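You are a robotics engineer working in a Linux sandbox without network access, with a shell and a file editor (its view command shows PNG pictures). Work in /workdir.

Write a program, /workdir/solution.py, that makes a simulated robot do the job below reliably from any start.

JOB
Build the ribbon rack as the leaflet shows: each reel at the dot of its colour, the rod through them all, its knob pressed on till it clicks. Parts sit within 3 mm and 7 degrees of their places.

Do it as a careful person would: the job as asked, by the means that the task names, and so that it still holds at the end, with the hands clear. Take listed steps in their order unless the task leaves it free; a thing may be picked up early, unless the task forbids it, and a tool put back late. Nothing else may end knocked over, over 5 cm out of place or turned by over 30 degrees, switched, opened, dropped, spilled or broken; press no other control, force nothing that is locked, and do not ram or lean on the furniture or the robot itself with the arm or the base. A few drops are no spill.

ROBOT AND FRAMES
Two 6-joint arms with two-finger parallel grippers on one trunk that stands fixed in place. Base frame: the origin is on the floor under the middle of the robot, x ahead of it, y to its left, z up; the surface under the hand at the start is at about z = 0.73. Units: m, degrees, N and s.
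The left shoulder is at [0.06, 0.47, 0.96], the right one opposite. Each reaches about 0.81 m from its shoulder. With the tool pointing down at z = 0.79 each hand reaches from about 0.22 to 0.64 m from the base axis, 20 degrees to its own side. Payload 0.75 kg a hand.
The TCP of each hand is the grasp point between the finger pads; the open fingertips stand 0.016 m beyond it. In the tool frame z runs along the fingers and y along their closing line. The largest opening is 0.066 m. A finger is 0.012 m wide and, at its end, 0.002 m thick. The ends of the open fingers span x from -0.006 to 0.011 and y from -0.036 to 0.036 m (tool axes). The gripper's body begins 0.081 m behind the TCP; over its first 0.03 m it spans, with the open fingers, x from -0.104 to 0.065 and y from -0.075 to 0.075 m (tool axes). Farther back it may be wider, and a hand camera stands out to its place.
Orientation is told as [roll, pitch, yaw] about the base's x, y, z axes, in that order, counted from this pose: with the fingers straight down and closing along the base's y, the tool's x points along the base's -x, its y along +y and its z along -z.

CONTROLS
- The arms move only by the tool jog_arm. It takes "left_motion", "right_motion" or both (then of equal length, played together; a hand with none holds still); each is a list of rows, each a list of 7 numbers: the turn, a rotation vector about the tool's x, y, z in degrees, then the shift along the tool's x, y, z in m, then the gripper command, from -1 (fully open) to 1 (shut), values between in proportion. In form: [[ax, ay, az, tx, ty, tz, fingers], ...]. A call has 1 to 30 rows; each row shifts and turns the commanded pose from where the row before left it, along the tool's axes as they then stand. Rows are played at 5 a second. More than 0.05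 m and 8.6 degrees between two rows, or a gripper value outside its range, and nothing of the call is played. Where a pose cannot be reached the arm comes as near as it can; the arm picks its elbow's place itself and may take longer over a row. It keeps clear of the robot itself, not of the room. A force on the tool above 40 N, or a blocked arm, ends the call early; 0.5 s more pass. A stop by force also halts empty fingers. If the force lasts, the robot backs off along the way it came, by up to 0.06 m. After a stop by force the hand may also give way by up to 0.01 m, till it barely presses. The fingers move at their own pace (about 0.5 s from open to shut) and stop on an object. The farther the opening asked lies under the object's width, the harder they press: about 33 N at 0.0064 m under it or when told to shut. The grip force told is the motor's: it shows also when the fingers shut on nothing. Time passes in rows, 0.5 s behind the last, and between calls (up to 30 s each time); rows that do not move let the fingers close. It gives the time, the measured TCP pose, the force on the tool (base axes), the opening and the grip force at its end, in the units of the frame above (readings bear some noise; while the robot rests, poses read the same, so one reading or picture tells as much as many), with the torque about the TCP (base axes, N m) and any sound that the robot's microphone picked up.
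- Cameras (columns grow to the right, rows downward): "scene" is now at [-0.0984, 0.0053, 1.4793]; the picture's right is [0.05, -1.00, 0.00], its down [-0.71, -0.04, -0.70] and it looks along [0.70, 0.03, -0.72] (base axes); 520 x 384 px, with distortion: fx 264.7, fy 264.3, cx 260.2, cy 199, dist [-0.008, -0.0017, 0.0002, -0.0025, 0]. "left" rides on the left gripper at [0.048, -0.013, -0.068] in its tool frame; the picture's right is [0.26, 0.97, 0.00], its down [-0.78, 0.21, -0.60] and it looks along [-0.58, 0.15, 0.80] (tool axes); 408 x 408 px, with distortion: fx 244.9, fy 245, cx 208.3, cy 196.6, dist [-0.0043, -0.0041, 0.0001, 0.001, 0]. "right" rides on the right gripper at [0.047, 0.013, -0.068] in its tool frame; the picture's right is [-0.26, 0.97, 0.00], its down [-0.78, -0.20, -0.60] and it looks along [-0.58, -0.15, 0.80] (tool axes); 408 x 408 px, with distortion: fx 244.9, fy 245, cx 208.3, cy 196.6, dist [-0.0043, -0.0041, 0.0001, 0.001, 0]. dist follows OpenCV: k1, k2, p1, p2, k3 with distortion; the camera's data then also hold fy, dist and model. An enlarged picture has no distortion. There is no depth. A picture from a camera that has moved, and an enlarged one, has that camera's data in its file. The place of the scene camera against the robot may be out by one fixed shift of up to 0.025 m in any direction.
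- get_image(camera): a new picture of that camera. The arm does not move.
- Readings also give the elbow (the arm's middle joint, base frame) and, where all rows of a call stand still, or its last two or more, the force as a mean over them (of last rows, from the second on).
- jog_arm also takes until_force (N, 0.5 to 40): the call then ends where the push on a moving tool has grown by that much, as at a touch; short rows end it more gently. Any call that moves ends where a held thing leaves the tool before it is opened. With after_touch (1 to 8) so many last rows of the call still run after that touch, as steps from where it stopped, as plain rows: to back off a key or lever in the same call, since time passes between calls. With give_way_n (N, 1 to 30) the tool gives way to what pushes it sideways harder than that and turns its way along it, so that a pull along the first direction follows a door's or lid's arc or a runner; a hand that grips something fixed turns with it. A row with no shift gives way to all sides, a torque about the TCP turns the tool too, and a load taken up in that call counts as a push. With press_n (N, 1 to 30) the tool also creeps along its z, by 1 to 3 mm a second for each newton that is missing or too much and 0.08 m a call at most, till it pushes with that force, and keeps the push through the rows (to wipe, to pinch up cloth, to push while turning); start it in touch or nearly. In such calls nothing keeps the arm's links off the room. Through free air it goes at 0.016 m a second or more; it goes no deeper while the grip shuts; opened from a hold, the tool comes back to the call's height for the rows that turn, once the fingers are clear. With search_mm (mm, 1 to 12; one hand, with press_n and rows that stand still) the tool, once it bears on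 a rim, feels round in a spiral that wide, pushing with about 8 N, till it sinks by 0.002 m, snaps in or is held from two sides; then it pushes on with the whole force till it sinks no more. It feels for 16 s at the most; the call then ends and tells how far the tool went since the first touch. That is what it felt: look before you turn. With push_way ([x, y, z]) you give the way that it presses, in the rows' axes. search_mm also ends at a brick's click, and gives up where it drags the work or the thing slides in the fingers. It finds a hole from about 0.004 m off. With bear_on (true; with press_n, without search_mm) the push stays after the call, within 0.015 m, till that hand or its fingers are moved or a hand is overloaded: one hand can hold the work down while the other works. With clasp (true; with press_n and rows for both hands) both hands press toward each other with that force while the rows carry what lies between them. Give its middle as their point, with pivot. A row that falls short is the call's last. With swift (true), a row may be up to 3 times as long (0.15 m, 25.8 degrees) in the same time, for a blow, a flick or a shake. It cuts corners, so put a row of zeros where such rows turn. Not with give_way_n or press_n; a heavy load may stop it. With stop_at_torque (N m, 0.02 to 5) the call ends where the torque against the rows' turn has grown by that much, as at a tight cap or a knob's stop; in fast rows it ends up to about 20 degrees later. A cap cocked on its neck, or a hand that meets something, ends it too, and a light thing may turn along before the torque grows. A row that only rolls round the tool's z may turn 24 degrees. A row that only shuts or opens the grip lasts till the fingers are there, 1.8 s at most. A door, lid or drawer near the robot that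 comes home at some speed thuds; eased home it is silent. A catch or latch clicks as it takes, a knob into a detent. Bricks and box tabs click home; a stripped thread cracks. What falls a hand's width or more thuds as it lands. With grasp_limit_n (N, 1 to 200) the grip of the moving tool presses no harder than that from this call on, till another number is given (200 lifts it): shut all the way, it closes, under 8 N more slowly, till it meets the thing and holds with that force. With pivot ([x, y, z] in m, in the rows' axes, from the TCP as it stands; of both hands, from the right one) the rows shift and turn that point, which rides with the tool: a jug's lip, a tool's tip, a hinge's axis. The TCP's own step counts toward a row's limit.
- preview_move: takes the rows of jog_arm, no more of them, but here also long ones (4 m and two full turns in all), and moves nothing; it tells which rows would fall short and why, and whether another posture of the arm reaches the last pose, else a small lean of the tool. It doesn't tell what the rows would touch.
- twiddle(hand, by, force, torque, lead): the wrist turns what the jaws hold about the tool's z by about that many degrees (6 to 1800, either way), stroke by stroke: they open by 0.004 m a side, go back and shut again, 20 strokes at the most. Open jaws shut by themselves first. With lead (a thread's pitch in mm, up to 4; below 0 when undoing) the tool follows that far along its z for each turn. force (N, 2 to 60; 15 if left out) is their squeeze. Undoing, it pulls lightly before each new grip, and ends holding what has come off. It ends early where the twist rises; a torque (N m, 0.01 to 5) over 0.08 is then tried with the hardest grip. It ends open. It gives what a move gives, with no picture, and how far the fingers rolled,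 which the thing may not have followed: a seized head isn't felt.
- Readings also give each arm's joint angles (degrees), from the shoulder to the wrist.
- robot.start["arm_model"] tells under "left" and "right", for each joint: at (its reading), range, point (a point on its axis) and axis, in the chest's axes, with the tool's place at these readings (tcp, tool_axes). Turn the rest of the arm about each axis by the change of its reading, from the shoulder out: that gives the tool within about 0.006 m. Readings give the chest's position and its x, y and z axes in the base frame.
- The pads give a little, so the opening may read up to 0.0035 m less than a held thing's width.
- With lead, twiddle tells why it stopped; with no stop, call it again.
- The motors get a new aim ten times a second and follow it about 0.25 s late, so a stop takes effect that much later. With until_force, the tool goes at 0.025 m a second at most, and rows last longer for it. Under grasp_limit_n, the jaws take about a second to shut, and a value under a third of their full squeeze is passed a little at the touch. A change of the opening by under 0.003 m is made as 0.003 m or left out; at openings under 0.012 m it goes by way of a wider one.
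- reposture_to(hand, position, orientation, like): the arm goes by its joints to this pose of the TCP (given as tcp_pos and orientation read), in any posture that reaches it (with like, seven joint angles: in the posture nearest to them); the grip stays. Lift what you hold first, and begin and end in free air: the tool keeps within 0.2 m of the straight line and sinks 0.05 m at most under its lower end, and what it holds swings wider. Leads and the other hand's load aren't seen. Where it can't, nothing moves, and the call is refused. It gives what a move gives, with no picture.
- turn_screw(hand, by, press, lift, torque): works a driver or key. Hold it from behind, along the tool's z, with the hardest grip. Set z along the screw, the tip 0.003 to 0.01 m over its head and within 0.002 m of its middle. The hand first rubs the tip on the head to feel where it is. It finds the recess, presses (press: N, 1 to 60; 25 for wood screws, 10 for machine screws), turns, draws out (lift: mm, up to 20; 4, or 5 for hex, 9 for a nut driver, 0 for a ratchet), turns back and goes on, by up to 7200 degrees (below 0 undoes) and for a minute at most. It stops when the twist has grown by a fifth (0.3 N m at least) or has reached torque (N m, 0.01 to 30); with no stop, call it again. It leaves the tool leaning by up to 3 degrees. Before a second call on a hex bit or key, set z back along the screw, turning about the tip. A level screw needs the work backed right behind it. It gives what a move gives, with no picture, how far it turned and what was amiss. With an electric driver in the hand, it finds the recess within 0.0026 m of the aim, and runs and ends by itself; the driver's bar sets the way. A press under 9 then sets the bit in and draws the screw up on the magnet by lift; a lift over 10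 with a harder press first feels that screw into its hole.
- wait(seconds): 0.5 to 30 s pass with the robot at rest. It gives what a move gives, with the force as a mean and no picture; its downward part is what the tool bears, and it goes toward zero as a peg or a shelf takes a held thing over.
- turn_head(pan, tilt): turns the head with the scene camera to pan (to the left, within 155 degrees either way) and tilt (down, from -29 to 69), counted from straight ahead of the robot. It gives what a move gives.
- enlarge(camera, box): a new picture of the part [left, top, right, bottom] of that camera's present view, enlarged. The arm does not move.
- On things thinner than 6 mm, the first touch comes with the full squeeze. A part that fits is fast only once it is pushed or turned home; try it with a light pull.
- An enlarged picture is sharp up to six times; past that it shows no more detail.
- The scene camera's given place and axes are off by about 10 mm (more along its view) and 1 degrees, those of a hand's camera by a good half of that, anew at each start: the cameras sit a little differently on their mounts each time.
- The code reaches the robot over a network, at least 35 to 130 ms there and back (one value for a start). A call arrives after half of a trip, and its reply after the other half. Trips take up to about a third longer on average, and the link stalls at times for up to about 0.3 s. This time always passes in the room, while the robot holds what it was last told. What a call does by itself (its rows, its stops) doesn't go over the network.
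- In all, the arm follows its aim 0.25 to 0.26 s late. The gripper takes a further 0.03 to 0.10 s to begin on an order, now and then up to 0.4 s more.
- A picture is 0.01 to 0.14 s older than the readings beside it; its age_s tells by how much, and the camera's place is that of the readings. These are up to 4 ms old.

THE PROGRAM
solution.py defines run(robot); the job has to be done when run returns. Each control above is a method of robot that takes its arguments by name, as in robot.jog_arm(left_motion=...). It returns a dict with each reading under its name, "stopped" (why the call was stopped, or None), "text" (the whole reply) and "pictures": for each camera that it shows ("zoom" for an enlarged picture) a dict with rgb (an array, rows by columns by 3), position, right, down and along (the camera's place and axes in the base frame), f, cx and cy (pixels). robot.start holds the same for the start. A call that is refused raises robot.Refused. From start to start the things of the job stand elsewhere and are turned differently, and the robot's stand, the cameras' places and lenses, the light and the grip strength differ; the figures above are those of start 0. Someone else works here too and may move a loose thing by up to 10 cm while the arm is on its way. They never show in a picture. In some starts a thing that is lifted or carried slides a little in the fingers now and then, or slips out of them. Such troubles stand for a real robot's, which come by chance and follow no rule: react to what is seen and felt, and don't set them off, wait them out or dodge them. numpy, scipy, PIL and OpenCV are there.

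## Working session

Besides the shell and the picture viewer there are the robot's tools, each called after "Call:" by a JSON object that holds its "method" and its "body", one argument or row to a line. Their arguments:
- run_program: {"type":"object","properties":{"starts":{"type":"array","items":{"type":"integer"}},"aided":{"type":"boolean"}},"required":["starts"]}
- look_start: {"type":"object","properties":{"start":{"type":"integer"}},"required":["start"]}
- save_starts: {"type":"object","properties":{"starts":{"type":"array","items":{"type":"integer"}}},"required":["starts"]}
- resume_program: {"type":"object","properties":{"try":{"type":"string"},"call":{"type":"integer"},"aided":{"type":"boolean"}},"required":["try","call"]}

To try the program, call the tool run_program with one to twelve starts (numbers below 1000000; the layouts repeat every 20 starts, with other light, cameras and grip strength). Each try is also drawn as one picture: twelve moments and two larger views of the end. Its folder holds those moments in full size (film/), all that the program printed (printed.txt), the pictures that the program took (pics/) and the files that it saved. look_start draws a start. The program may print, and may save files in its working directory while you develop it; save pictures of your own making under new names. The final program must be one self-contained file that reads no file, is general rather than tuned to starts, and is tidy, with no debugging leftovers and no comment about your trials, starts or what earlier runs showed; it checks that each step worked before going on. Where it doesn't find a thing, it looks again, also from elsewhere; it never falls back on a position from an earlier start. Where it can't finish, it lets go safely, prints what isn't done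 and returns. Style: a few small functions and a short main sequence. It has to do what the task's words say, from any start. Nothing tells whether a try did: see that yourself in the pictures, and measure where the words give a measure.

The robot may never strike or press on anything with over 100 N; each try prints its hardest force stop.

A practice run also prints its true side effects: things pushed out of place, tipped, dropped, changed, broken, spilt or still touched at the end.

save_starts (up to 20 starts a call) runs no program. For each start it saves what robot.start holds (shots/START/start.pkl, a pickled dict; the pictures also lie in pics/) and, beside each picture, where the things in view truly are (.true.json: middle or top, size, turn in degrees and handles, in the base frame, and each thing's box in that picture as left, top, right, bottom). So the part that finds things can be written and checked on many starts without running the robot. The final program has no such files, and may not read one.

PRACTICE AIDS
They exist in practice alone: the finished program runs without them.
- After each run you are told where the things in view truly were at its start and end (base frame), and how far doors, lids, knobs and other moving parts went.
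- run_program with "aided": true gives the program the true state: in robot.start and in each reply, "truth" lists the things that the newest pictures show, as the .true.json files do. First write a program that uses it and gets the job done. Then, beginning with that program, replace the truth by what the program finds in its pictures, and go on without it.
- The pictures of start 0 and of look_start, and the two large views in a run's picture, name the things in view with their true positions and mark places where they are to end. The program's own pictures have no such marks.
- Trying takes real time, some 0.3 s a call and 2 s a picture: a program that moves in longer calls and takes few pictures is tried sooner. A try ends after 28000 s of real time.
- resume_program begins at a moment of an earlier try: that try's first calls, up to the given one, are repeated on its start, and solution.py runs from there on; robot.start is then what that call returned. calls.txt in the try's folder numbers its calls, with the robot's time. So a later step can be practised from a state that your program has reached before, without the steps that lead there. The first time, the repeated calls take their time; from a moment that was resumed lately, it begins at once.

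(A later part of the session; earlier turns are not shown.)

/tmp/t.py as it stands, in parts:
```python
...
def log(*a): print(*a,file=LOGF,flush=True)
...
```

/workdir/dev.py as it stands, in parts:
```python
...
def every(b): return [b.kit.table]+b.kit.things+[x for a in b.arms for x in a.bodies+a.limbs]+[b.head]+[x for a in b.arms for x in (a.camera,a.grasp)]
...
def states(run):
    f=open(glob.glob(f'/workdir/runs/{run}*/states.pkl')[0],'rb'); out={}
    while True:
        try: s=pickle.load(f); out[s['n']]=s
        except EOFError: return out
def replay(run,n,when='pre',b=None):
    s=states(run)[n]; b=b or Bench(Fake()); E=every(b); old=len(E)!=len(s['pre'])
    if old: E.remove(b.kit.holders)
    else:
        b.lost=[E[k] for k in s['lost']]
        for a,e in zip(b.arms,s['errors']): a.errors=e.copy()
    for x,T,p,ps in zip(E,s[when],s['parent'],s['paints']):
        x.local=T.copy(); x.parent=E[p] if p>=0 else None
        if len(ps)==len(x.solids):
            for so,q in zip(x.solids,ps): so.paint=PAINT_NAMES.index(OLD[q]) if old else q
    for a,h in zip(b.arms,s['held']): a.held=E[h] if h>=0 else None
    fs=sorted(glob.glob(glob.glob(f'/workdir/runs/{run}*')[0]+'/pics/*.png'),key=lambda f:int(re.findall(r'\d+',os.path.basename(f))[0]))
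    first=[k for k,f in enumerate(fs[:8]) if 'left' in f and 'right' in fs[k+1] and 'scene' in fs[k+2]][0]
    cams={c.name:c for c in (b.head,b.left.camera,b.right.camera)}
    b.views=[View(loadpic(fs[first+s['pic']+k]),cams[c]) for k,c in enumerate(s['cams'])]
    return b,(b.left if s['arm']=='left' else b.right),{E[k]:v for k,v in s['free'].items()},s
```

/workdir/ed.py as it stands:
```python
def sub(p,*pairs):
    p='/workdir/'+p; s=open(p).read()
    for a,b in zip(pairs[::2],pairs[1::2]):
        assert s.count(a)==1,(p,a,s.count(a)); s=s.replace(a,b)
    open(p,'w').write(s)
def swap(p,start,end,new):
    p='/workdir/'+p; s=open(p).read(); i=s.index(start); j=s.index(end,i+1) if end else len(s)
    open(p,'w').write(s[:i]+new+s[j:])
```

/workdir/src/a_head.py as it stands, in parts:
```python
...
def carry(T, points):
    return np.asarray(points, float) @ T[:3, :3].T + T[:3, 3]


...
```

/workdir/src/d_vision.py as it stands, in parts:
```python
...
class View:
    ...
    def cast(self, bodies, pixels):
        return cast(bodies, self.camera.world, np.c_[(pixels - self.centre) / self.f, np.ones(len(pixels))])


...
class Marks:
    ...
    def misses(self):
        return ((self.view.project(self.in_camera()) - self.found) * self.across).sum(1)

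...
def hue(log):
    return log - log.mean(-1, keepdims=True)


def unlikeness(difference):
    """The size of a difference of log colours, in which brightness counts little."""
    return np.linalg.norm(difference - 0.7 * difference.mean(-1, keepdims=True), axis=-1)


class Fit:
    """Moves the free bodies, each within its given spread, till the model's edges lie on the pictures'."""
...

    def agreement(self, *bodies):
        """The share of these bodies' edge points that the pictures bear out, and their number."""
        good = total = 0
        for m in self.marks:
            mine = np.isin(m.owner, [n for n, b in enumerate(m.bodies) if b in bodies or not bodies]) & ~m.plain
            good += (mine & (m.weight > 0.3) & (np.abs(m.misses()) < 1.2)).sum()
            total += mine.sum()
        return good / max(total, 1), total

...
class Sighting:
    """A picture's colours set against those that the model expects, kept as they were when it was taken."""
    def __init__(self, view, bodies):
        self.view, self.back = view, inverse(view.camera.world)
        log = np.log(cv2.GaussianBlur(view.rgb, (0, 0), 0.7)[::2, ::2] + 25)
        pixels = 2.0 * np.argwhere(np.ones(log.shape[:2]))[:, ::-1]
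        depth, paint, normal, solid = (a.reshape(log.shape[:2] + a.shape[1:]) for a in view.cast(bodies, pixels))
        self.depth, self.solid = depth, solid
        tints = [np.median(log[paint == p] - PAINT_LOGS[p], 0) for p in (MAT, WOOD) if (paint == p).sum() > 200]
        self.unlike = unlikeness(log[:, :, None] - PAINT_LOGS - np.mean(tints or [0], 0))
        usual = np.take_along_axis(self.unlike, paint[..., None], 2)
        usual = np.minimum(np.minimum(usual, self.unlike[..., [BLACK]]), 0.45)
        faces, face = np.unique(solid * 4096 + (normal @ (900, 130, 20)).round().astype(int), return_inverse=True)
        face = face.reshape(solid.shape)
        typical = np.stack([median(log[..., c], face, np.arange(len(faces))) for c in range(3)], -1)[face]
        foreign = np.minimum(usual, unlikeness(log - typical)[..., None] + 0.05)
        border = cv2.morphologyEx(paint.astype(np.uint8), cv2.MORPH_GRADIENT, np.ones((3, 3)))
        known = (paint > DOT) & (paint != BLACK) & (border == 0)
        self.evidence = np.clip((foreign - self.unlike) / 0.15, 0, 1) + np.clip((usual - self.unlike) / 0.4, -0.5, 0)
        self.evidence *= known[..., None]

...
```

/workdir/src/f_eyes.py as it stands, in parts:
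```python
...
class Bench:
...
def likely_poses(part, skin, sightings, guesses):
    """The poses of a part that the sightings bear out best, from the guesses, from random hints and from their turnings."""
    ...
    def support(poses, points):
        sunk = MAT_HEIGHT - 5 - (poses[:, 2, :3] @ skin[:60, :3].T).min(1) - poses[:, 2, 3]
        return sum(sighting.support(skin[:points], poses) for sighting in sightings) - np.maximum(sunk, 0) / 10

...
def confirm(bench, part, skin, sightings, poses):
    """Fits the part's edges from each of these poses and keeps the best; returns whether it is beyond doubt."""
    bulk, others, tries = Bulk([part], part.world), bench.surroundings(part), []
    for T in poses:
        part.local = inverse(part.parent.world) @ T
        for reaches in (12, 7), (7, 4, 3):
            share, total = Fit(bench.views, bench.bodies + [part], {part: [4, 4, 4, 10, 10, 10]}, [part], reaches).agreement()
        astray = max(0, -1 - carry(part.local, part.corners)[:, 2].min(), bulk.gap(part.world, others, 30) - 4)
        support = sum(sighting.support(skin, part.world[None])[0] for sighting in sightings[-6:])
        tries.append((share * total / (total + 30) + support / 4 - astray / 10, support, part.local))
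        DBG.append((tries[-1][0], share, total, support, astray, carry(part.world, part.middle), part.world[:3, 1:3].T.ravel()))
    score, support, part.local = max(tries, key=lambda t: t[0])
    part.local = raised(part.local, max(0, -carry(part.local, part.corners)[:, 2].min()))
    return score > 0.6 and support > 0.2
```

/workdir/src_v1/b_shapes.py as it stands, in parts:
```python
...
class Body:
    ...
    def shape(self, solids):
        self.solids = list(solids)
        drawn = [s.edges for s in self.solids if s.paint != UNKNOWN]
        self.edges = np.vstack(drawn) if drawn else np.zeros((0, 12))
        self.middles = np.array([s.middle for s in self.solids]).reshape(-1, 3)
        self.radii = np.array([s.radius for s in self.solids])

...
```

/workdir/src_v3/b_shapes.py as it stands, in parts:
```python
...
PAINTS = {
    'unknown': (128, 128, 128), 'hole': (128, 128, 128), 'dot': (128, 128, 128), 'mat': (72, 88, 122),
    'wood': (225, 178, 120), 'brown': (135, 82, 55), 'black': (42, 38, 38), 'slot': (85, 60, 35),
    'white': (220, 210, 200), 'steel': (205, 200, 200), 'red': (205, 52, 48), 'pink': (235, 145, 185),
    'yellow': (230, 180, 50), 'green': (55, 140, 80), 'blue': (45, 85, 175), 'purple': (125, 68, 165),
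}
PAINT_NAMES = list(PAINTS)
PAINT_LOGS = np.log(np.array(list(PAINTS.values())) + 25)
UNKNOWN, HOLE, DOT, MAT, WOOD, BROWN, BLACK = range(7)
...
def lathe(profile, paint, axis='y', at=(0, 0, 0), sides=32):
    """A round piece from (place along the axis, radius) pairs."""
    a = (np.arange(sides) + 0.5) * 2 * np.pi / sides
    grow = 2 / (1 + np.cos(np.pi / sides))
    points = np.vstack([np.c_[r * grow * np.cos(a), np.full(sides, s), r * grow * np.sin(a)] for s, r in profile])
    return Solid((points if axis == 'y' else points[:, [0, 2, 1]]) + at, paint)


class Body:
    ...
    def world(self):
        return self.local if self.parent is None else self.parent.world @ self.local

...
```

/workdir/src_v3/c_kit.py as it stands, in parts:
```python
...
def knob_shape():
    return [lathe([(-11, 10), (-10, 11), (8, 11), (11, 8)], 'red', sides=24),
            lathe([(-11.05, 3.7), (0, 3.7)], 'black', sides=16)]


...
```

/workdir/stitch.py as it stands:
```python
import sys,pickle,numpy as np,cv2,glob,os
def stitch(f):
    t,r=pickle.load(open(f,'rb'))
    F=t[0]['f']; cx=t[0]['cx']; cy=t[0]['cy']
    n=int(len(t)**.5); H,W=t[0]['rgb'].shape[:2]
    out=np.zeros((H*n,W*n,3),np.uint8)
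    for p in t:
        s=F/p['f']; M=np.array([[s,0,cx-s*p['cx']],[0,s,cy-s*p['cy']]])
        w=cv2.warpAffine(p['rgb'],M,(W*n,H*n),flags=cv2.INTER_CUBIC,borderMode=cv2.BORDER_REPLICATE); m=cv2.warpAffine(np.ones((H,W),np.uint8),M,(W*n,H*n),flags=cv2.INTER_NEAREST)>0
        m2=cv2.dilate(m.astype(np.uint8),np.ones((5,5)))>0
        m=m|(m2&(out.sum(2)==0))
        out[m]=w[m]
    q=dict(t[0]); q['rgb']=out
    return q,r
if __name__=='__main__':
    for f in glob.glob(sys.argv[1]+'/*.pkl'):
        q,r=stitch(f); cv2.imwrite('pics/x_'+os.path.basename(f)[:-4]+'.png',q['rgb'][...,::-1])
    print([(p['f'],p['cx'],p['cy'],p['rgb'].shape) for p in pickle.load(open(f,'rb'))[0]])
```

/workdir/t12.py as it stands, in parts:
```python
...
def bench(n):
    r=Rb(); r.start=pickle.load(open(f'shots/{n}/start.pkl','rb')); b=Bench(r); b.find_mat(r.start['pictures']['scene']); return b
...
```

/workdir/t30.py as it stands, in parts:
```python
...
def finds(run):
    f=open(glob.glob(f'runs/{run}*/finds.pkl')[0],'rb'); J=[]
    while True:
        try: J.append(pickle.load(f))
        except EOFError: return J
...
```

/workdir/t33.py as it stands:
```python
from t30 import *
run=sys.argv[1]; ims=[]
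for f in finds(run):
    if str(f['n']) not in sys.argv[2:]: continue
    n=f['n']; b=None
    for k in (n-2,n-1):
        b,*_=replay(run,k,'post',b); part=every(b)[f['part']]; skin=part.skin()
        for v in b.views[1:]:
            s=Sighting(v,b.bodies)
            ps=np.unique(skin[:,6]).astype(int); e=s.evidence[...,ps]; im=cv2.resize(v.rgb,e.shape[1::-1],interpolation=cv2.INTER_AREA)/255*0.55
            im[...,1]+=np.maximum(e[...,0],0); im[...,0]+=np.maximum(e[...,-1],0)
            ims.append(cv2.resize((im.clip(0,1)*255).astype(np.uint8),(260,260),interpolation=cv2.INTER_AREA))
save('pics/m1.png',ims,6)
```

View /workdir/pics/m1.png

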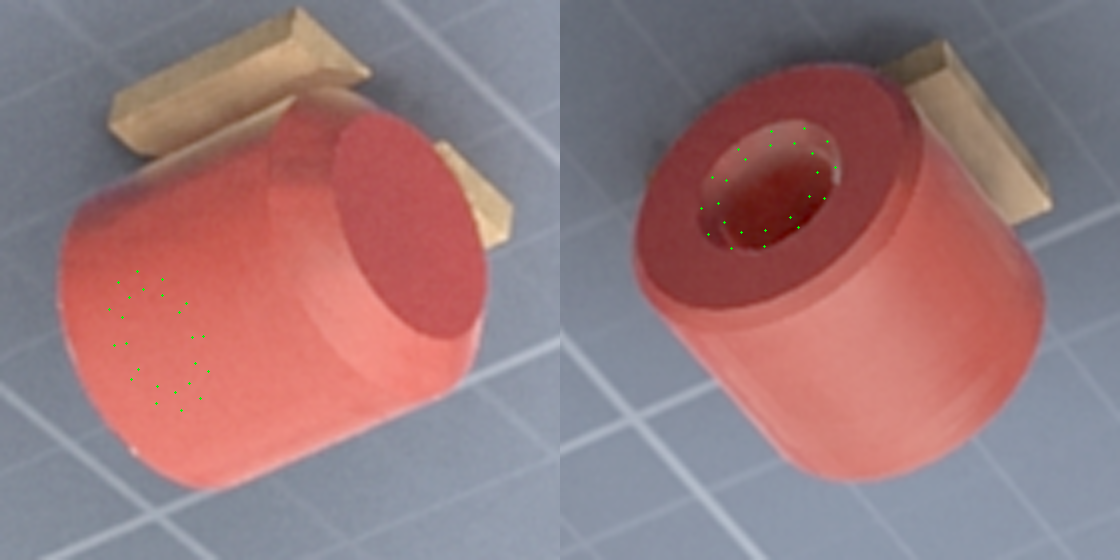

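```bash
cd /workdir && python3 - <<'E'
from ed import *
sub('src/c_kit.py',"lathe([(-11.05, 3.7), (0, 3.7)], 'black', sides=16)","lathe([(-11.05, 5.3), (0, 5.3)], 'hole', sides=16)")
sub('src/d_vision.py','''    def agreement(self, *bodies):
        """The share of these bodies' edge points that the pictures bear out, and their number."""''','''    def agreement(self, *bodies, faint=False):
        """The share of these bodies' edge points, with or without the faint ones, that the pictures bear out, and their number."""''',
"""not bodies]) & ~m.plain
            good += (mine & (m.weight > 0.3) & (np.abs(m.misses()) < 1.2)).sum()""","""not bodies]) & (faint | ~m.plain)
            good += (mine & (m.weight > 0.3 - 0.2 * m.plain) & (np.abs(m.misses()) < 1.2)).sum()""")
sub('src/f_eyes.py',"""            share, total = Fit(bench.views, bench.bodies + [part], {part: [4, 4, 4, 10, 10, 10]}, [part], reaches).agreement()
""","""            fit = Fit(bench.views, bench.bodies + [part], {part: [4, 4, 4, 10, 10, 10]}, [part], reaches)
        share, total = fit.agreement(faint=True)
""")
sub('dev.py',"        if len(ps)==len(x.solids):","        if len(ps)==len(x.solids) and x.name!='knob':")
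E
(python3 t30.py 032 21 25 33 59 85 89 97 118 134 > /tmp/a.txt; cp pics/m1.png pics/m2.png) & sleep 3; python3 t30.py 032 138 154 173 192 200 236 328 340 354 > /tmp/b.txt; wait; cat /tmp/a.txt /tmp/b.txt | cut -c1-130
```

```text
032 21 end False 0.00 0 [217.  23. 791.] y axis [-0.92  0.04 -0.39] truth ([0.436, -0.158, 0.766], -93.0, 0) 9s
     score -0.16 share 0.00 n 0 support 0.05 astray 1.7 [217.  23. 789.] [-0.92  0.04 -0.39  0.15  0.95 -0.27]
     score -0.55 share 0.00 n 0 support 0.05 astray 5.6 [225.   9. 774.] [ 0.89  0.03  0.45 -0.39  0.55  0.74]
032 25 end True 0.91 322 [ 433. -155.  766.] y axis [-0.05 -1.    0.01] truth ([0.436, -0.158, 0.766], -93.0, 0) 10s
     score 0.86 share 0.83 n 486 support 0.33 astray 0.0 [ 433. -155.  766.] [-0.05 -1.    0.01  0.    0.01  1.  ]
     score 0.20 share 0.15 n 396 support 0.22 astray 0.0 [ 434. -148.  771.] [-0.08  0.13 -0.99  0.29  0.95  0.1 ]
032 33 end True 0.73 591 [458. -94. 781.] y axis [-0.   -0.01 -1.  ] truth ([0.46, -0.097, 0.781], -40.0, 90) 11s
     score 1.00 share 0.79 n 883 support 0.95 astray 0.0 [458. -94. 781.] [-0.   -0.01 -1.    0.11  0.99 -0.01]
     score 0.54 share 0.31 n 783 support 0.96 astray 0.0 [ 461. -100.  776.] [ 0.01  0.04 -1.    0.1   0.99  0.04]
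032 59 divider True 0.97 194 [ 512. -234.  758.] y axis [ 0.02 -0.28 -0.96] truth ([0.515, -0.235, 0.759], -84.0, 74) 9s
     score 1.87 share 0.96 n 420 support 3.91 astray 0.0 [ 512. -234.  758.] [ 0.02 -0.28 -0.96 -0.   -0.96  0.28]
     score 1.63 share 0.65 n 409 support 4.10 astray 0.0 [ 511. -234.  759.] [-0.01  0.29  0.96  0.01  0.96 -0.29]
032 85 divider False 0.44 9 [591.   7. 770.] y axis [ 0.82  0.1  -0.57] truth ([0.595, 0.011, 0.762], -89.0, 19) 11s
     score 0.18 share 0.37 n 19 support 0.14 astray 0.0 [591.   7. 770.] [ 0.82  0.1  -0.57  0.39 -0.82  0.42]
     score 0.14 share 0.25 n 20 support 0.17 astray 0.0 [597.   8. 759.] [-0.6  -0.39  0.7  -0.68  0.71 -0.18]
032 89 divider False 0.31 124 [593.  11. 766.] y axis [-0.49 -0.18  0.85] truth ([0.595, 0.011, 0.762], -89.0, 19) 11s
     score 0.03 share 0.20 n 284 support 0.46 astray 2.7 [593.  11. 766.] [-0.49 -0.18  0.85  0.57  0.67  0.47]
     score 0.03 share 0.20 n 255 support 0.54 astray 2.9 [596.   4. 762.] [ 0.37  0.93  0.    0.89 -0.35 -0.28]
032 97 divider True 0.85 170 [ 511. -378.  776.] y axis [ 0. -1. -0.] truth ([0.515, -0.38, 0.776], -90.0, 0) 10s
     score 0.92 share 0.71 n 362 support 1.04 astray 0.0 [ 511. -378.  776.] [ 0.   -1.   -0.   -0.01 -0.    1.  ]
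     score 0.53 share 0.29 n 245 support 1.11 astray 0.0 [ 516. -377.  779.] [-0.04  1.   -0.05  0.9   0.02 -0.45]
032 118 reel True 0.98 118 [507. 184. 755.] y axis [ 0.08  0.12 -0.99] truth ([0.509, 0.183, 0.755], -85.0, 8) 9s
     score 0.95 share 0.98 n 129 support 0.59 astray 0.0 [507. 184. 755.] [ 0.08  0.12 -0.99  0.71  0.69  0.14]
     score 0.17 share 0.47 n 126 support 0.11 astray 2.4 [512. 184. 760.] [ 0.49  0.09 -0.87  0.01  0.99  0.11]
032 134 reel False 0.00 0 [510. 184. 756.] y axis [-0.14 -0.13  0.98] truth ([0.509, 0.183, 0.755], -85.0, 8) 8s
     score 0.02 share 0.00 n 0 support 0.13 astray 0.2 [510. 184. 755.] [-0.14 -0.13  0.98 -0.5  -0.85 -0.18]
     score -0.09 share 0.00 n 0 support -0.20 astray 0.4 [516. 177. 768.] [ 0.48  0.83 -0.3  -0.75  0.21 -0.63]
032 138 reel True 0.97 455 [507. 185. 755.] y axis [-0.09 -0.12  0.99] truth ([0.509, 0.183, 0.755], -85.0, 8) 10s
     score 1.04 share 0.90 n 618 support 0.70 astray 0.0 [507. 185. 755.] [-0.09 -0.12  0.99 -0.44  0.89  0.07]
     score 0.08 share 0.17 n 484 support -0.26 astray 0.1 [511. 178. 767.] [ 0.12  0.79  0.6  -0.09  0.61 -0.79]
032 154 reel True 0.90 932 [473.   4. 789.] y axis [-0.16  0.    0.99] truth ([0.475, 0.001, 0.789], 81.0, 171) 9s
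     score 1.34 share 0.89 n 1159 support 1.89 astray 0.0 [473.   4. 789.] [-0.16  0.    0.99 -0.86 -0.49 -0.14]
     score 0.46 share 0.21 n 990 support 1.01 astray 0.0 [480.   4. 793.] [-0.54  0.02  0.84 -0.74 -0.48 -0.46]
032 173 reel True 0.96 363 [283. 272. 767.] y axis [-0.15 -0.99 -0.  ] truth ([0.284, 0.269, 0.767], -8.0, 90) 7s
     score 1.07 share 0.89 n 454 support 0.97 astray 0.0 [283. 272. 767.] [-0.15 -0.99 -0.    0.01 -0.    1.  ]
     score -0.06 share 0.18 n 364 support 0.20 astray 2.7 [284. 273. 765.] [ 0.95  0.27 -0.15 -0.16  0.86  0.49]
032 192 rod True 0.87 503 [338. -35. 768.] y axis [ 0.99 -0.05  0.12] truth ([0.332, -0.038, 0.766], 89.0, 83) 10s
     score 1.63 share 0.84 n 525 support 3.37 astray 0.0 [338. -35. 768.] [ 0.99 -0.05  0.12  0.04  1.    0.04]
     score 1.51 share 0.80 n 587 support 2.97 astray 0.0 [342. -36. 768.] [-0.99  0.05 -0.12  0.01 -0.9  -0.43]
032 200 rod True 0.97 522 [334. -34. 767.] y axis [ 0.99 -0.05  0.12] truth ([0.337, -0.036, 0.767], 89.0, 83) 9s
     score 1.65 share 0.94 n 569 support 3.03 astray 0.0 [334. -34. 767.] [ 0.99 -0.05  0.12 -0.04 -1.   -0.05]
     score 1.53 share 0.83 n 562 support 2.97 astray 0.0 [348. -34. 769.] [ 0.99 -0.05  0.12  0.12 -0.1  -0.99]
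032 236 knob True 0.99 137 [288. 198. 750.] y axis [0. 1. 0.] truth None 9s
     score 1.03 share 0.87 n 287 support 0.97 astray 0.0 [288. 198. 750.] [ 0.    1.    0.   -0.81 -0.    0.58]
     score 0.80 share 0.63 n 275 support 0.92 astray 0.0 [288. 196. 750.] [ 0. -1. -0.  0. -0.  1.]
032 328 rail False 0.23 62 [552. 119. 837.] y axis [-0.38  0.41 -0.83] truth ([0.5, -0.008, 0.782], -92.0, 3) 9s
     score 0.22 share 0.24 n 145 support 0.10 astray 0.0 [552. 119. 837.] [-0.38  0.41 -0.83  0.42 -0.72 -0.55]
     score 0.18 share 0.19 n 118 support 0.11 astray 0.0 [572. 113. 837.] [ 0.45 -0.39  0.8  -0.82 -0.54  0.2 ]
032 340 rail False 0.37 30 [570. 137. 851.] y axis [-0.36  0.15 -0.92] truth ([0.5, -0.008, 0.782], -92.0, 3) 9s
     score 0.17 share 0.29 n 52 support 0.05 astray 0.3 [570. 137. 851.] [-0.36  0.15 -0.92 -0.77 -0.61  0.2 ]
     score 0.13 share 0.16 n 85 support 0.05 astray 0.0 [573. 160. 851.] [-0.32  0.   -0.95 -0.25 -0.96  0.08]
032 354 rail True 0.99 514 [341.  -3. 743.] y axis [0.02 1.   0.  ] truth ([0.5, -0.008, 0.782], -92.0, 3) 10s
     score 1.90 share 0.98 n 840 support 3.80 astray 0.0 [341.  -3. 743.] [ 0.02  1.    0.   -0.02 -0.    1.  ]
     score 1.89 share 0.98 n 844 support 3.74 astray 0.0 [341.  -3. 743.] [-0.02 -1.   -0.   -0.02 -0.    1.  ]
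```

```bash
cd /workdir && cat > t35.py <<'E'
from t30 import *
TRUE={21:(433,-155,766),25:(433,-155,766),118:(507,184,755),328:(498,-7,782),340:(498,-7,782),346:(498,-7,782),33:(458,-94,781),89:(594,12,763),59:(512,-234,758)}
run='032'
for f in finds(run):
    if str(f['n']) not in sys.argv[1:]: continue
    b=None; S=[]; n=f['n']
    for k in (n-2,n-1):
        b,*_=replay(run,k,'post',b); part=every(b)[f['part']]
        S.append([Sighting(v,b.bodies) for v in b.views[1:]])
    skin=part.skin(); start=part.world[None]
    for sight in (S[0],S[0]+S[1]):
        out=[]; t=time.time()
        for rep in range(4):
            poses=likely_poses(part,skin,sight,start)
            d=[np.linalg.norm(carry(T,part.middle)-TRUE[n]) for T in poses]
            out.append('%3.0f/%3.0f(%.2f)'%(d[0],min(d),sum(s.support(skin,poses[:1])[0] for s in sight)))
        print(n,part.name,len(sight),*out,'%.1fs'%((time.time()-t)/4),flush=True)
E
python3 t35.py 21 25 118 > /tmp/a.txt & python3 t35.py 33 328 340 > /tmp/b.txt; wait; cat /tmp/a.txt /tmp/b.txt
```

```text
21 end 3 282/273(0.06) 266/ 76(0.06) 267/265(0.06) 274/ 68(0.06) 2.9s
21 end 6   4/  4(0.11)   2/  2(0.08)   4/  3(0.06)   8/  4(0.10) 5.8s
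25 end 3  79/ 74(0.18)   3/  3(0.12)  82/  4(0.17)   3/  3(0.13) 2.8s
25 end 6  84/  4(0.42)   3/  3(0.36)  86/ 13(0.33)  79/  4(0.37) 6.1s
118 reel 3   1/  1(0.52)   2/  2(0.48)   2/  2(0.46)   2/  2(0.48) 2.0s
118 reel 6   1/  1(0.80)   3/  3(0.51)   3/  3(0.52)   1/  1(0.49) 4.6s
33 end 3   9/  9(0.90)   9/  9(0.76)  10/  7(0.93)  10/ 10(0.92) 2.8s
33 end 6   8/  8(1.02)   6/  6(0.82)   8/  8(0.90)   8/  8(0.92) 6.4s
328 rail 3 180/146(0.09) 134/128(0.09) 171/131(0.09) 156/151(0.10) 2.3s
328 rail 6 167/134(0.12) 172/129(0.11) 140/135(0.14) 136/133(0.17) 5.0s
340 rail 3 153/  3(0.08) 168/ 51(0.08) 177/ 51(0.08)  17/ 17(0.13) 2.3s
340 rail 6  49/ 49(0.06)  57/ 53(0.06)  52/ 52(0.06)  50/ 50(0.05) 5.3s
```

```bash
cd /workdir && python3 - <<'E'
from ed import *
sub('src/d_vision.py',"""        self.unlike = unlikeness(log[:, :, None] - PAINT_LOGS - np.mean(tints or [0], 0))
        usual = np.take_along_axis(self.unlike, paint[..., None], 2)
        usual = np.minimum(np.minimum(usual, self.unlike[..., [BLACK]]), 0.45)
""","""        untinted = log[:, :, None] - np.mean(tints or [0], 0)
        self.unlike = np.min([unlikeness(untinted - np.log((np.exp(PAINT_LOGS) - 25) * light + 25)) + 0.1 * abs(np.log(light))
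                              for light in (0.25, 0.5, 1)], 0)
        usual = np.minimum(np.take_along_axis(self.unlike, paint[..., None], 2), 0.45)
""","""        foreign = np.minimum(usual, unlikeness(log - typical)[..., None] + 0.05)
""","""        foreign = np.minimum(np.minimum(usual, self.unlike[..., [BLACK]]), unlikeness(log - typical)[..., None] + 0.05)
""")
E
python3 t35.py 21 25 118 > /tmp/a.txt & python3 t35.py 33 328 340 > /tmp/b.txt; wait; cat /tmp/a.txt /tmp/b.txt
sed -i 's/im\[...,1\]+=np.maximum(e\[...,0\],0); im\[...,0\]+=np.maximum(e\[...,-1\],0)/im[...,1]+=np.maximum(e[...,0],0); im[...,0]+=np.maximum(e[...,-1],0); im[...,2]+=0.7*np.maximum(-e.max(2),0)/' t33.py; python3 t33.py 032 21 25 340
```

```text
21 end 3   5/  5(0.23)   1/  1(0.26)   2/  2(0.24)   2/  2(0.24) 2.4s
21 end 6   3/  3(0.78)   1/  1(0.74)   1/  1(0.67)   2/  2(0.71) 5.4s
25 end 3   2/  2(0.28)   4/  4(0.25)   3/  3(0.26)   3/  3(0.24) 2.9s
25 end 6   2/  2(0.54)   3/  3(0.58)   2/  2(0.61)   2/  2(0.55) 6.3s
118 reel 3   3/  3(0.68)   3/  3(0.48)   2/  2(0.50)   0/  0(0.46) 2.0s
118 reel 6   3/  3(0.59)   2/  2(0.59)   2/  2(0.76)   1/  1(0.53) 4.5s
33 end 3  67/ 67(0.12)  67/  7(0.16)  68/ 68(0.12)  67/ 67(0.14) 2.8s
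33 end 6  68/ 46(0.44)  67/ 53(0.41)  67/ 50(0.46)  68/ 68(0.44) 5.9s
328 rail 3 142/134(0.08) 141/138(0.08) 174/151(0.08) 178/134(0.08) 2.2s
328 rail 6 171/124(0.10) 159/147(0.16) 184/149(0.09) 175/165(0.12) 5.2s
340 rail 3 182/154(0.07) 147/143(0.08) 173/172(0.07) 151/151(0.07) 2.4s
340 rail 6 180/151(0.06) 172/146(0.07) 176/176(0.04) 144/144(0.11) 5.3s
```

View /workdir/pics/m1.png

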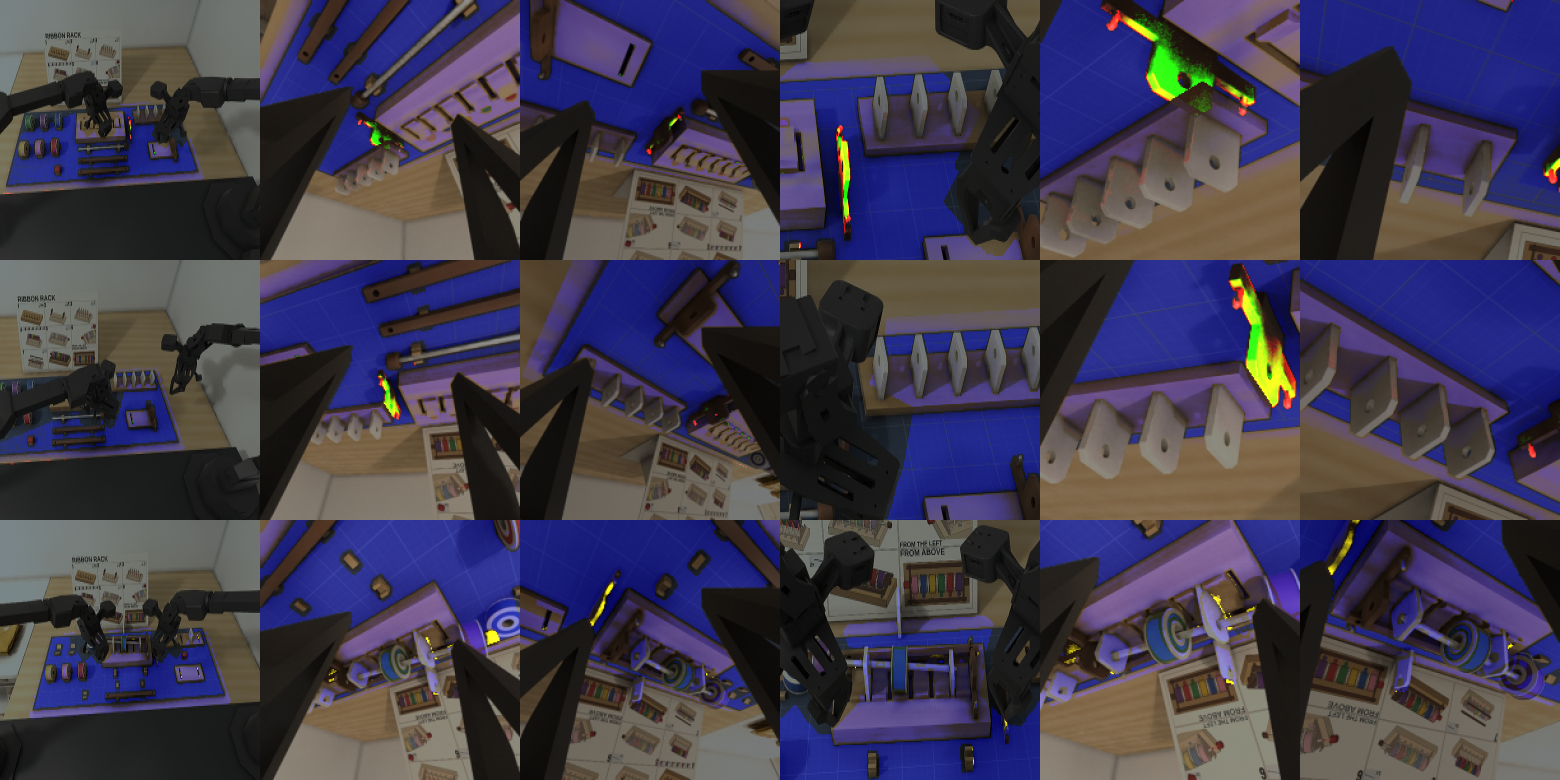

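```bash
cd /workdir && cat > t36.py <<'E'
from dev import *
A=np.array([[1,1,1],[1,0,-1],[1,-2,1]])/np.sqrt([[3],[2],[6]])
from collections import defaultdict
for run,ns in (('030',range(20,200,12)),('031_start23',range(20,120,8)),('033',range(20,240,14))):
    D=defaultdict(list); b=None; T=[]
    for n in ns:
        if n not in states(run): continue
        b,*_=replay(run,n,'post',b)
        for v in b.views[:1]+[x for x in b.views[1:] if x.camera is b.head]:
            log=np.log(cv2.GaussianBlur(v.rgb,(0,0),0.7)[::3,::3]+25); px=3.0*np.argwhere(np.ones(log.shape[:2]))[:,::-1]
            paint=v.cast(b.bodies,px)[1].reshape(log.shape[:2])
            tints=[np.median(log[paint==p]-PAINT_LOGS[p],0) for p in (MAT,WOOD) if (paint==p).sum()>90]
            if len(tints)<2: continue
            u=log-np.mean(tints,0); T.append(np.mean(tints,0))
            for p in range(3,len(PAINTS)):
                m=binary_erosion(paint==p,iterations=1)
                if m.any(): D[p].append(u[m][::3])
    print(run,'tint',np.mean(T,0)@A.T,np.std(np.array(T)@A.T,0))
    for p in sorted(D):
        d=(np.vstack(D[p])-PAINT_LOGS[p])@A.T
        if len(d)>30 and PAINT_NAMES[p] not in('slot',): print('  %-7s'%PAINT_NAMES[p],'%6d'%len(d),*[np.percentile(d[:,k],(10,50,90)) for k in range(3)])
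E
python3 t36.py
```

```text
030 tint [-0.64  0.09  0.  ] [0.22 0.02 0.  ]
  mat      20392 [-0.33  0.16  0.44] [0.05 0.08 0.11] [-0.03 -0.02 -0.01]
  wood     17505 [-0.65 -0.14  0.26] [-0.14 -0.09 -0.05] [0.01 0.02 0.03]
  brown     3194 [-0.61 -0.1   0.47] [-0.32 -0.23 -0.15] [-0.03 -0.02 -0.  ]
  black    13919 [0.1  0.48 1.11] [-0.07 -0.03  0.03] [-0.04 -0.02 -0.01]
  white     4066 [-0.81 -0.07  0.39] [-0.03  0.    0.03] [-0.01 -0.01  0.  ]
  steel      144 [-0.49  0.1   0.68] [-0.04  0.    0.12] [-0.02 -0.01  0.01]
  red        342 [0.09 0.48 0.76] [-0.36 -0.25 -0.16] [-0.18 -0.12 -0.08]
  pink       152 [-0.13  0.16  0.29] [-0.01  0.05  0.06] [-0.04 -0.03 -0.02]
  yellow     178 [-0.37  0.07  0.44] [-0.46 -0.2  -0.12] [0.04 0.09 0.21]
  green      335 [0.14 0.38 0.7 ] [0.09 0.11 0.14] [0.12 0.14 0.28]
  blue       222 [0.13 0.46 0.79] [0.15 0.25 0.33] [0.   0.02 0.03]
  purple     633 [-0.4   0.18  0.48] [0.01 0.03 0.08] [-0.25 -0.16 -0.12]
031_start23 tint [-0.46  0.12 -0.01] [0.14 0.02 0.  ]
  mat       9519 [-0.21 -0.02  0.22] [0.06 0.08 0.1 ] [-0.02 -0.01 -0.01]
  wood     21983 [-0.22  0.08  0.21] [-0.13 -0.08 -0.06] [0.01 0.01 0.03]
  brown      327 [-0.54 -0.12  0.31] [-0.26 -0.18 -0.13] [-0.02 -0.01  0.  ]
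  black     9507 [0.07 0.49 0.75] [-0.08 -0.02  0.03] [-0.02 -0.01 -0.  ]
  white      270 [-0.73 -0.3   0.32] [-0.02  0.    0.02] [-0.01  0.    0.01]
  blue       318 [0.35 0.45 0.56] [0.16 0.19 0.26] [0.   0.01 0.02]
033 tint [-0.44  0.09 -0.01] [0.21 0.03 0.  ]
  mat      25585 [-0.29  0.11  0.34] [0.05 0.08 0.12] [-0.03 -0.02 -0.01]
  wood     15312 [-0.65 -0.05  0.25] [-0.14 -0.09 -0.04] [0.01 0.02 0.03]
  brown     1954 [-0.55  0.17  0.65] [-0.3  -0.22 -0.14] [-0.02 -0.01  0.  ]
  black    10681 [-0.01  0.43  0.91] [-0.07 -0.02  0.05] [-0.03 -0.02 -0.  ]
  white     3047 [-0.79  0.07  0.72] [-0.05 -0.01  0.06] [-0.01 -0.    0.  ]
  steel      385 [-0.36  0.2   0.58] [-0.04  0.    0.08] [-0.02 -0.01 -0.  ]
  red        384 [0.1  0.42 0.57] [-0.38 -0.24 -0.17] [-0.18 -0.11 -0.06]
  pink       582 [-0.58 -0.33  0.55] [-0.03  0.03  0.04] [-0.07 -0.04 -0.03]
  yellow     217 [-0.13  0.08  0.86] [-0.31 -0.18 -0.06] [0.02 0.07 0.11]
  green      378 [-0.06  0.1   0.45] [0.13 0.17 0.21] [0.13 0.16 0.28]
  blue       433 [0.02 0.42 0.85] [0.18 0.27 0.39] [0.01 0.02 0.03]
  purple      52 [-0.46 -0.15  0.2 ] [0.03 0.07 0.09] [-0.24 -0.18 -0.14]
```

```bash
cd /workdir && cat > t37.py <<'E'
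from dev import *
from collections import defaultdict
A=np.array([[1,1,1],[1,0,-1],[1,-2,1]])/np.sqrt([[3],[2],[6]])
D=defaultdict(list)
for run,ns in (('030',range(14,200,5)),('031_start23',range(14,120,5)),('031_start41',range(14,120,5)),('033',range(14,240,5))):
    b=None
    for n in ns:
        if n not in states(run): continue
        b,*_=replay(run,n,'post',b)
        for v in b.views:
            log=np.log(cv2.GaussianBlur(v.rgb,(0,0),0.7)[::3,::3]+25); px=3.0*np.argwhere(np.ones(log.shape[:2]))[:,::-1]
            paint=v.cast(b.bodies,px)[1].reshape(log.shape[:2])
            tints=[np.median(log[paint==p]-PAINT_LOGS[p],0) for p in (MAT,WOOD) if (paint==p).sum()>90]
            if len(tints)<2: continue
            u=log-(hue(np.mean(tints,0))-0.1*A[1])
            for p in range(3,len(PAINTS)):
                m=binary_erosion(paint==p,iterations=1)
                if m.any(): D[p].append(u[m][::max(1,m.sum()//100)])
pickle.dump(D,open('/tmp/D.pkl','wb'))
for p in sorted(D):
    u=np.vstack(D[p]); o=np.argsort(u.mean(1)); n=len(o)
    print('%-7s'%PAINT_NAMES[p],n,PAINTS[PAINT_NAMES[p]],*[np.round(np.exp(np.median(u[o[int(a*n):int(c*n)]],0))-25).astype(int) for a,c in ((.02,.15),(.2,.4),(.55,.8),(.88,.98))])
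E
python3 t37.py
```

```text
mat     19657 (72, 88, 122) [41 43 50] [54 57 68] [69 74 87] [ 84  90 105]
wood    19738 (225, 178, 120) [103  75  48] [143 106  70] [179 137  91] [214 165 114]
brown   14341 (135, 82, 55) [45 28 18] [62 39 26] [92 60 43] [122  82  62]
black   18882 (42, 38, 38) [25 21 18] [36 31 27] [51 43 38] [72 62 55]
slot    7159 (85, 60, 35) [25 16  7] [36 24 13] [55 39 23] [96 69 43]
white   15179 (220, 210, 200) [81 69 57] [117 101  85] [166 147 127] [212 189 167]
steel   5873 (205, 200, 200) [110  91  75] [143 124 108] [178 162 149] [229 216 203]
red     7177 (205, 52, 48) [79 23 18] [121  39  33] [167  62  54] [203  90  78]
pink    4059 (235, 145, 185) [107  56  61] [150  84  93] [193 114 124] [255 158 168]
yellow  4411 (230, 180, 50) [134  98  29] [170 128  42] [211 161  57] [245 188  73]
green   4173 (55, 140, 80) [42 69 37] [61 93 56] [ 80 118  72] [102 139  90]
blue    5816 (45, 85, 175) [31 41 66] [ 54  66 102] [ 69  86 135] [101 112 154]
purple  4482 (125, 68, 165) [59 34 59] [88 54 91] [114  72 117] [148 105 144]
```

```bash
cd /workdir && cat > t38.py <<'E'
from dev import *
# tracking agreement on replays
from collections import defaultdict
S=defaultdict(list)
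for run,ns in (('030',range(14,200,4)),('033',range(14,240,5))):
    b=None
    for n in ns:
        if n not in states(run): continue
        b,arm,free,s=replay(run,n,'post',b)
        fit=Fit(b.views,b.bodies,{arm.hand:[1]*6,**free},b.things,(7,4,3))
        S['all'].append(fit.agreement()[0])
        for x in free:
            t=arm.held if x is arm.grasp else x
            a,tot=fit.agreement(t)
            if tot>30: S[t.name].append(a)
print({k:np.percentile(v,(5,50)).round(2).tolist() for k,v in S.items()})
E
python3 t38.py > /tmp/c.txt &
python3 - <<'E'
import time; time.sleep(3)
from ed import *
swap('src/b_shapes.py',"    'unknown': (128","PAINT_NAMES","""    'unknown': (128, 128, 128), 'hole': (128, 128, 128), 'dot': (128, 128, 128), 'mat': (69, 74, 87),
    'wood': (179, 137, 91), 'brown': (92, 60, 43), 'black': (45, 38, 34), 'slot': (55, 39, 23),
    'white': (172, 152, 132), 'steel': (178, 162, 149), 'red': (167, 58, 50), 'pink': (195, 114, 124),
    'yellow': (205, 156, 53), 'green': (76, 114, 69), 'blue': (66, 82, 130), 'purple': (114, 70, 117),
}
""")
sub('src/d_vision.py',"""        untinted = log[:, :, None] - np.mean(tints or [0], 0)
        self.unlike = np.min([unlikeness(untinted - np.log((np.exp(PAINT_LOGS) - 25) * light + 25)) + 0.1 * abs(np.log(light))
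                              for light in (0.25, 0.5, 1)], 0)
        usual = np.minimum(np.take_along_axis(self.unlike, paint[..., None], 2), 0.45)
""","""        untinted = log[:, :, None] - hue(np.mean(tints or [np.zeros(3)], 0))
        self.unlike = np.min([unlikeness(untinted - np.log((np.exp(PAINT_LOGS) - 25) * light + 25))
                              for light in (0.45, 0.7, 1.1)], 0)
        usual = np.minimum(np.take_along_axis(self.unlike, paint[..., None], 2), 0.55)
""",'''    """The size of a difference of log colours, in which brightness counts little."""
    return np.linalg.norm(difference - 0.7 * difference.mean(-1, keepdims=True), axis=-1)''','''    """The size of a difference of log colours: brightness counts least, and green against purple, which light hardly alters, most."""
    return np.linalg.norm(difference @ np.array([(0.2, 0.2, 0.2), (0.9, 0, -0.9), (1.1, -2.2, 1.1)]).T, axis=-1)''')
E
python3 t38.py; wait; cat /tmp/c.txt; python3 t35.py 21 25 118 59 > /tmp/a.txt & python3 t35.py 33 328 340 89 > /tmp/b.txt; wait; cat /tmp/a.txt /tmp/b.txt; python3 t33.py 032 33 118 340
```

```text
{'all': [0.75, 0.88], 'end': [0.63, 0.77], 'base': [0.92, 0.97], 'divider': [0.78, 0.95], 'reel': [0.61, 0.83], 'rod': [0.7, 0.81], 'knob': [0.71, 0.89], 'rail': [0.83, 0.88]}
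{'all': [0.75, 0.89], 'end': [0.64, 0.79], 'base': [0.92, 0.97], 'divider': [0.78, 0.94], 'reel': [0.6, 0.83], 'rod': [0.7, 0.82], 'knob': [0.68, 0.89], 'rail': [0.83, 0.93]}
21 end 3   1/  1(1.55)   2/  2(1.54)   1/  1(1.54)   2/  2(1.54) 2.9s
21 end 6   1/  1(2.55)   1/  1(2.65)   1/  1(2.65)   1/  1(2.67) 6.3s
25 end 3   1/  1(0.94)   2/  2(0.89)   3/  2(0.68)   1/  1(0.92) 2.9s
25 end 6   2/  2(1.52)   2/  2(1.50)   2/  2(1.51)   1/  1(1.56) 6.1s
59 divider 3   5/  5(1.94)   4/  2(1.96)   3/  3(1.97)   3/  3(1.96) 2.8s
59 divider 6   5/  4(4.77)   2/  2(4.96)   2/  2(4.92)   3/  3(5.03) 6.0s
118 reel 3   1/  1(1.23)   1/  1(1.27)   2/  2(1.25)   3/  3(1.19) 2.0s
118 reel 6   1/  1(1.33)   0/  0(1.32)   3/  3(1.34)   1/  1(1.30) 4.8s
33 end 3  69/ 53(1.32)  68/  9(1.34)  68/ 48(1.34)  67/ 53(1.35) 2.9s
33 end 6  69/  1(2.66)  69/  4(2.69)  68/  9(2.81)  67/  1(2.72) 6.1s
89 divider 3  10/  2(0.59)   9/  1(0.57)   7/  6(0.59)   9/  2(0.59) 2.9s
89 divider 6   5/  5(1.24)  10/  5(1.20)   9/  3(1.20)   4/  4(1.16) 6.4s
328 rail 3  30/ 11(0.42)  13/ 13(0.45)  10/  6(0.41)  25/ 14(0.48) 2.2s
328 rail 6  19/ 11(1.04)  11/  5(1.03)  15/  9(1.17)  23/  9(1.13) 5.3s
340 rail 3  43/  6(0.43)  13/  4(0.44)  17/  4(0.42)  15/  7(0.44) 2.5s
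340 rail 6  10/  6(1.12)  10/ 10(1.07)  16/ 13(1.09)  11/ 11(1.13) 5.3s
```

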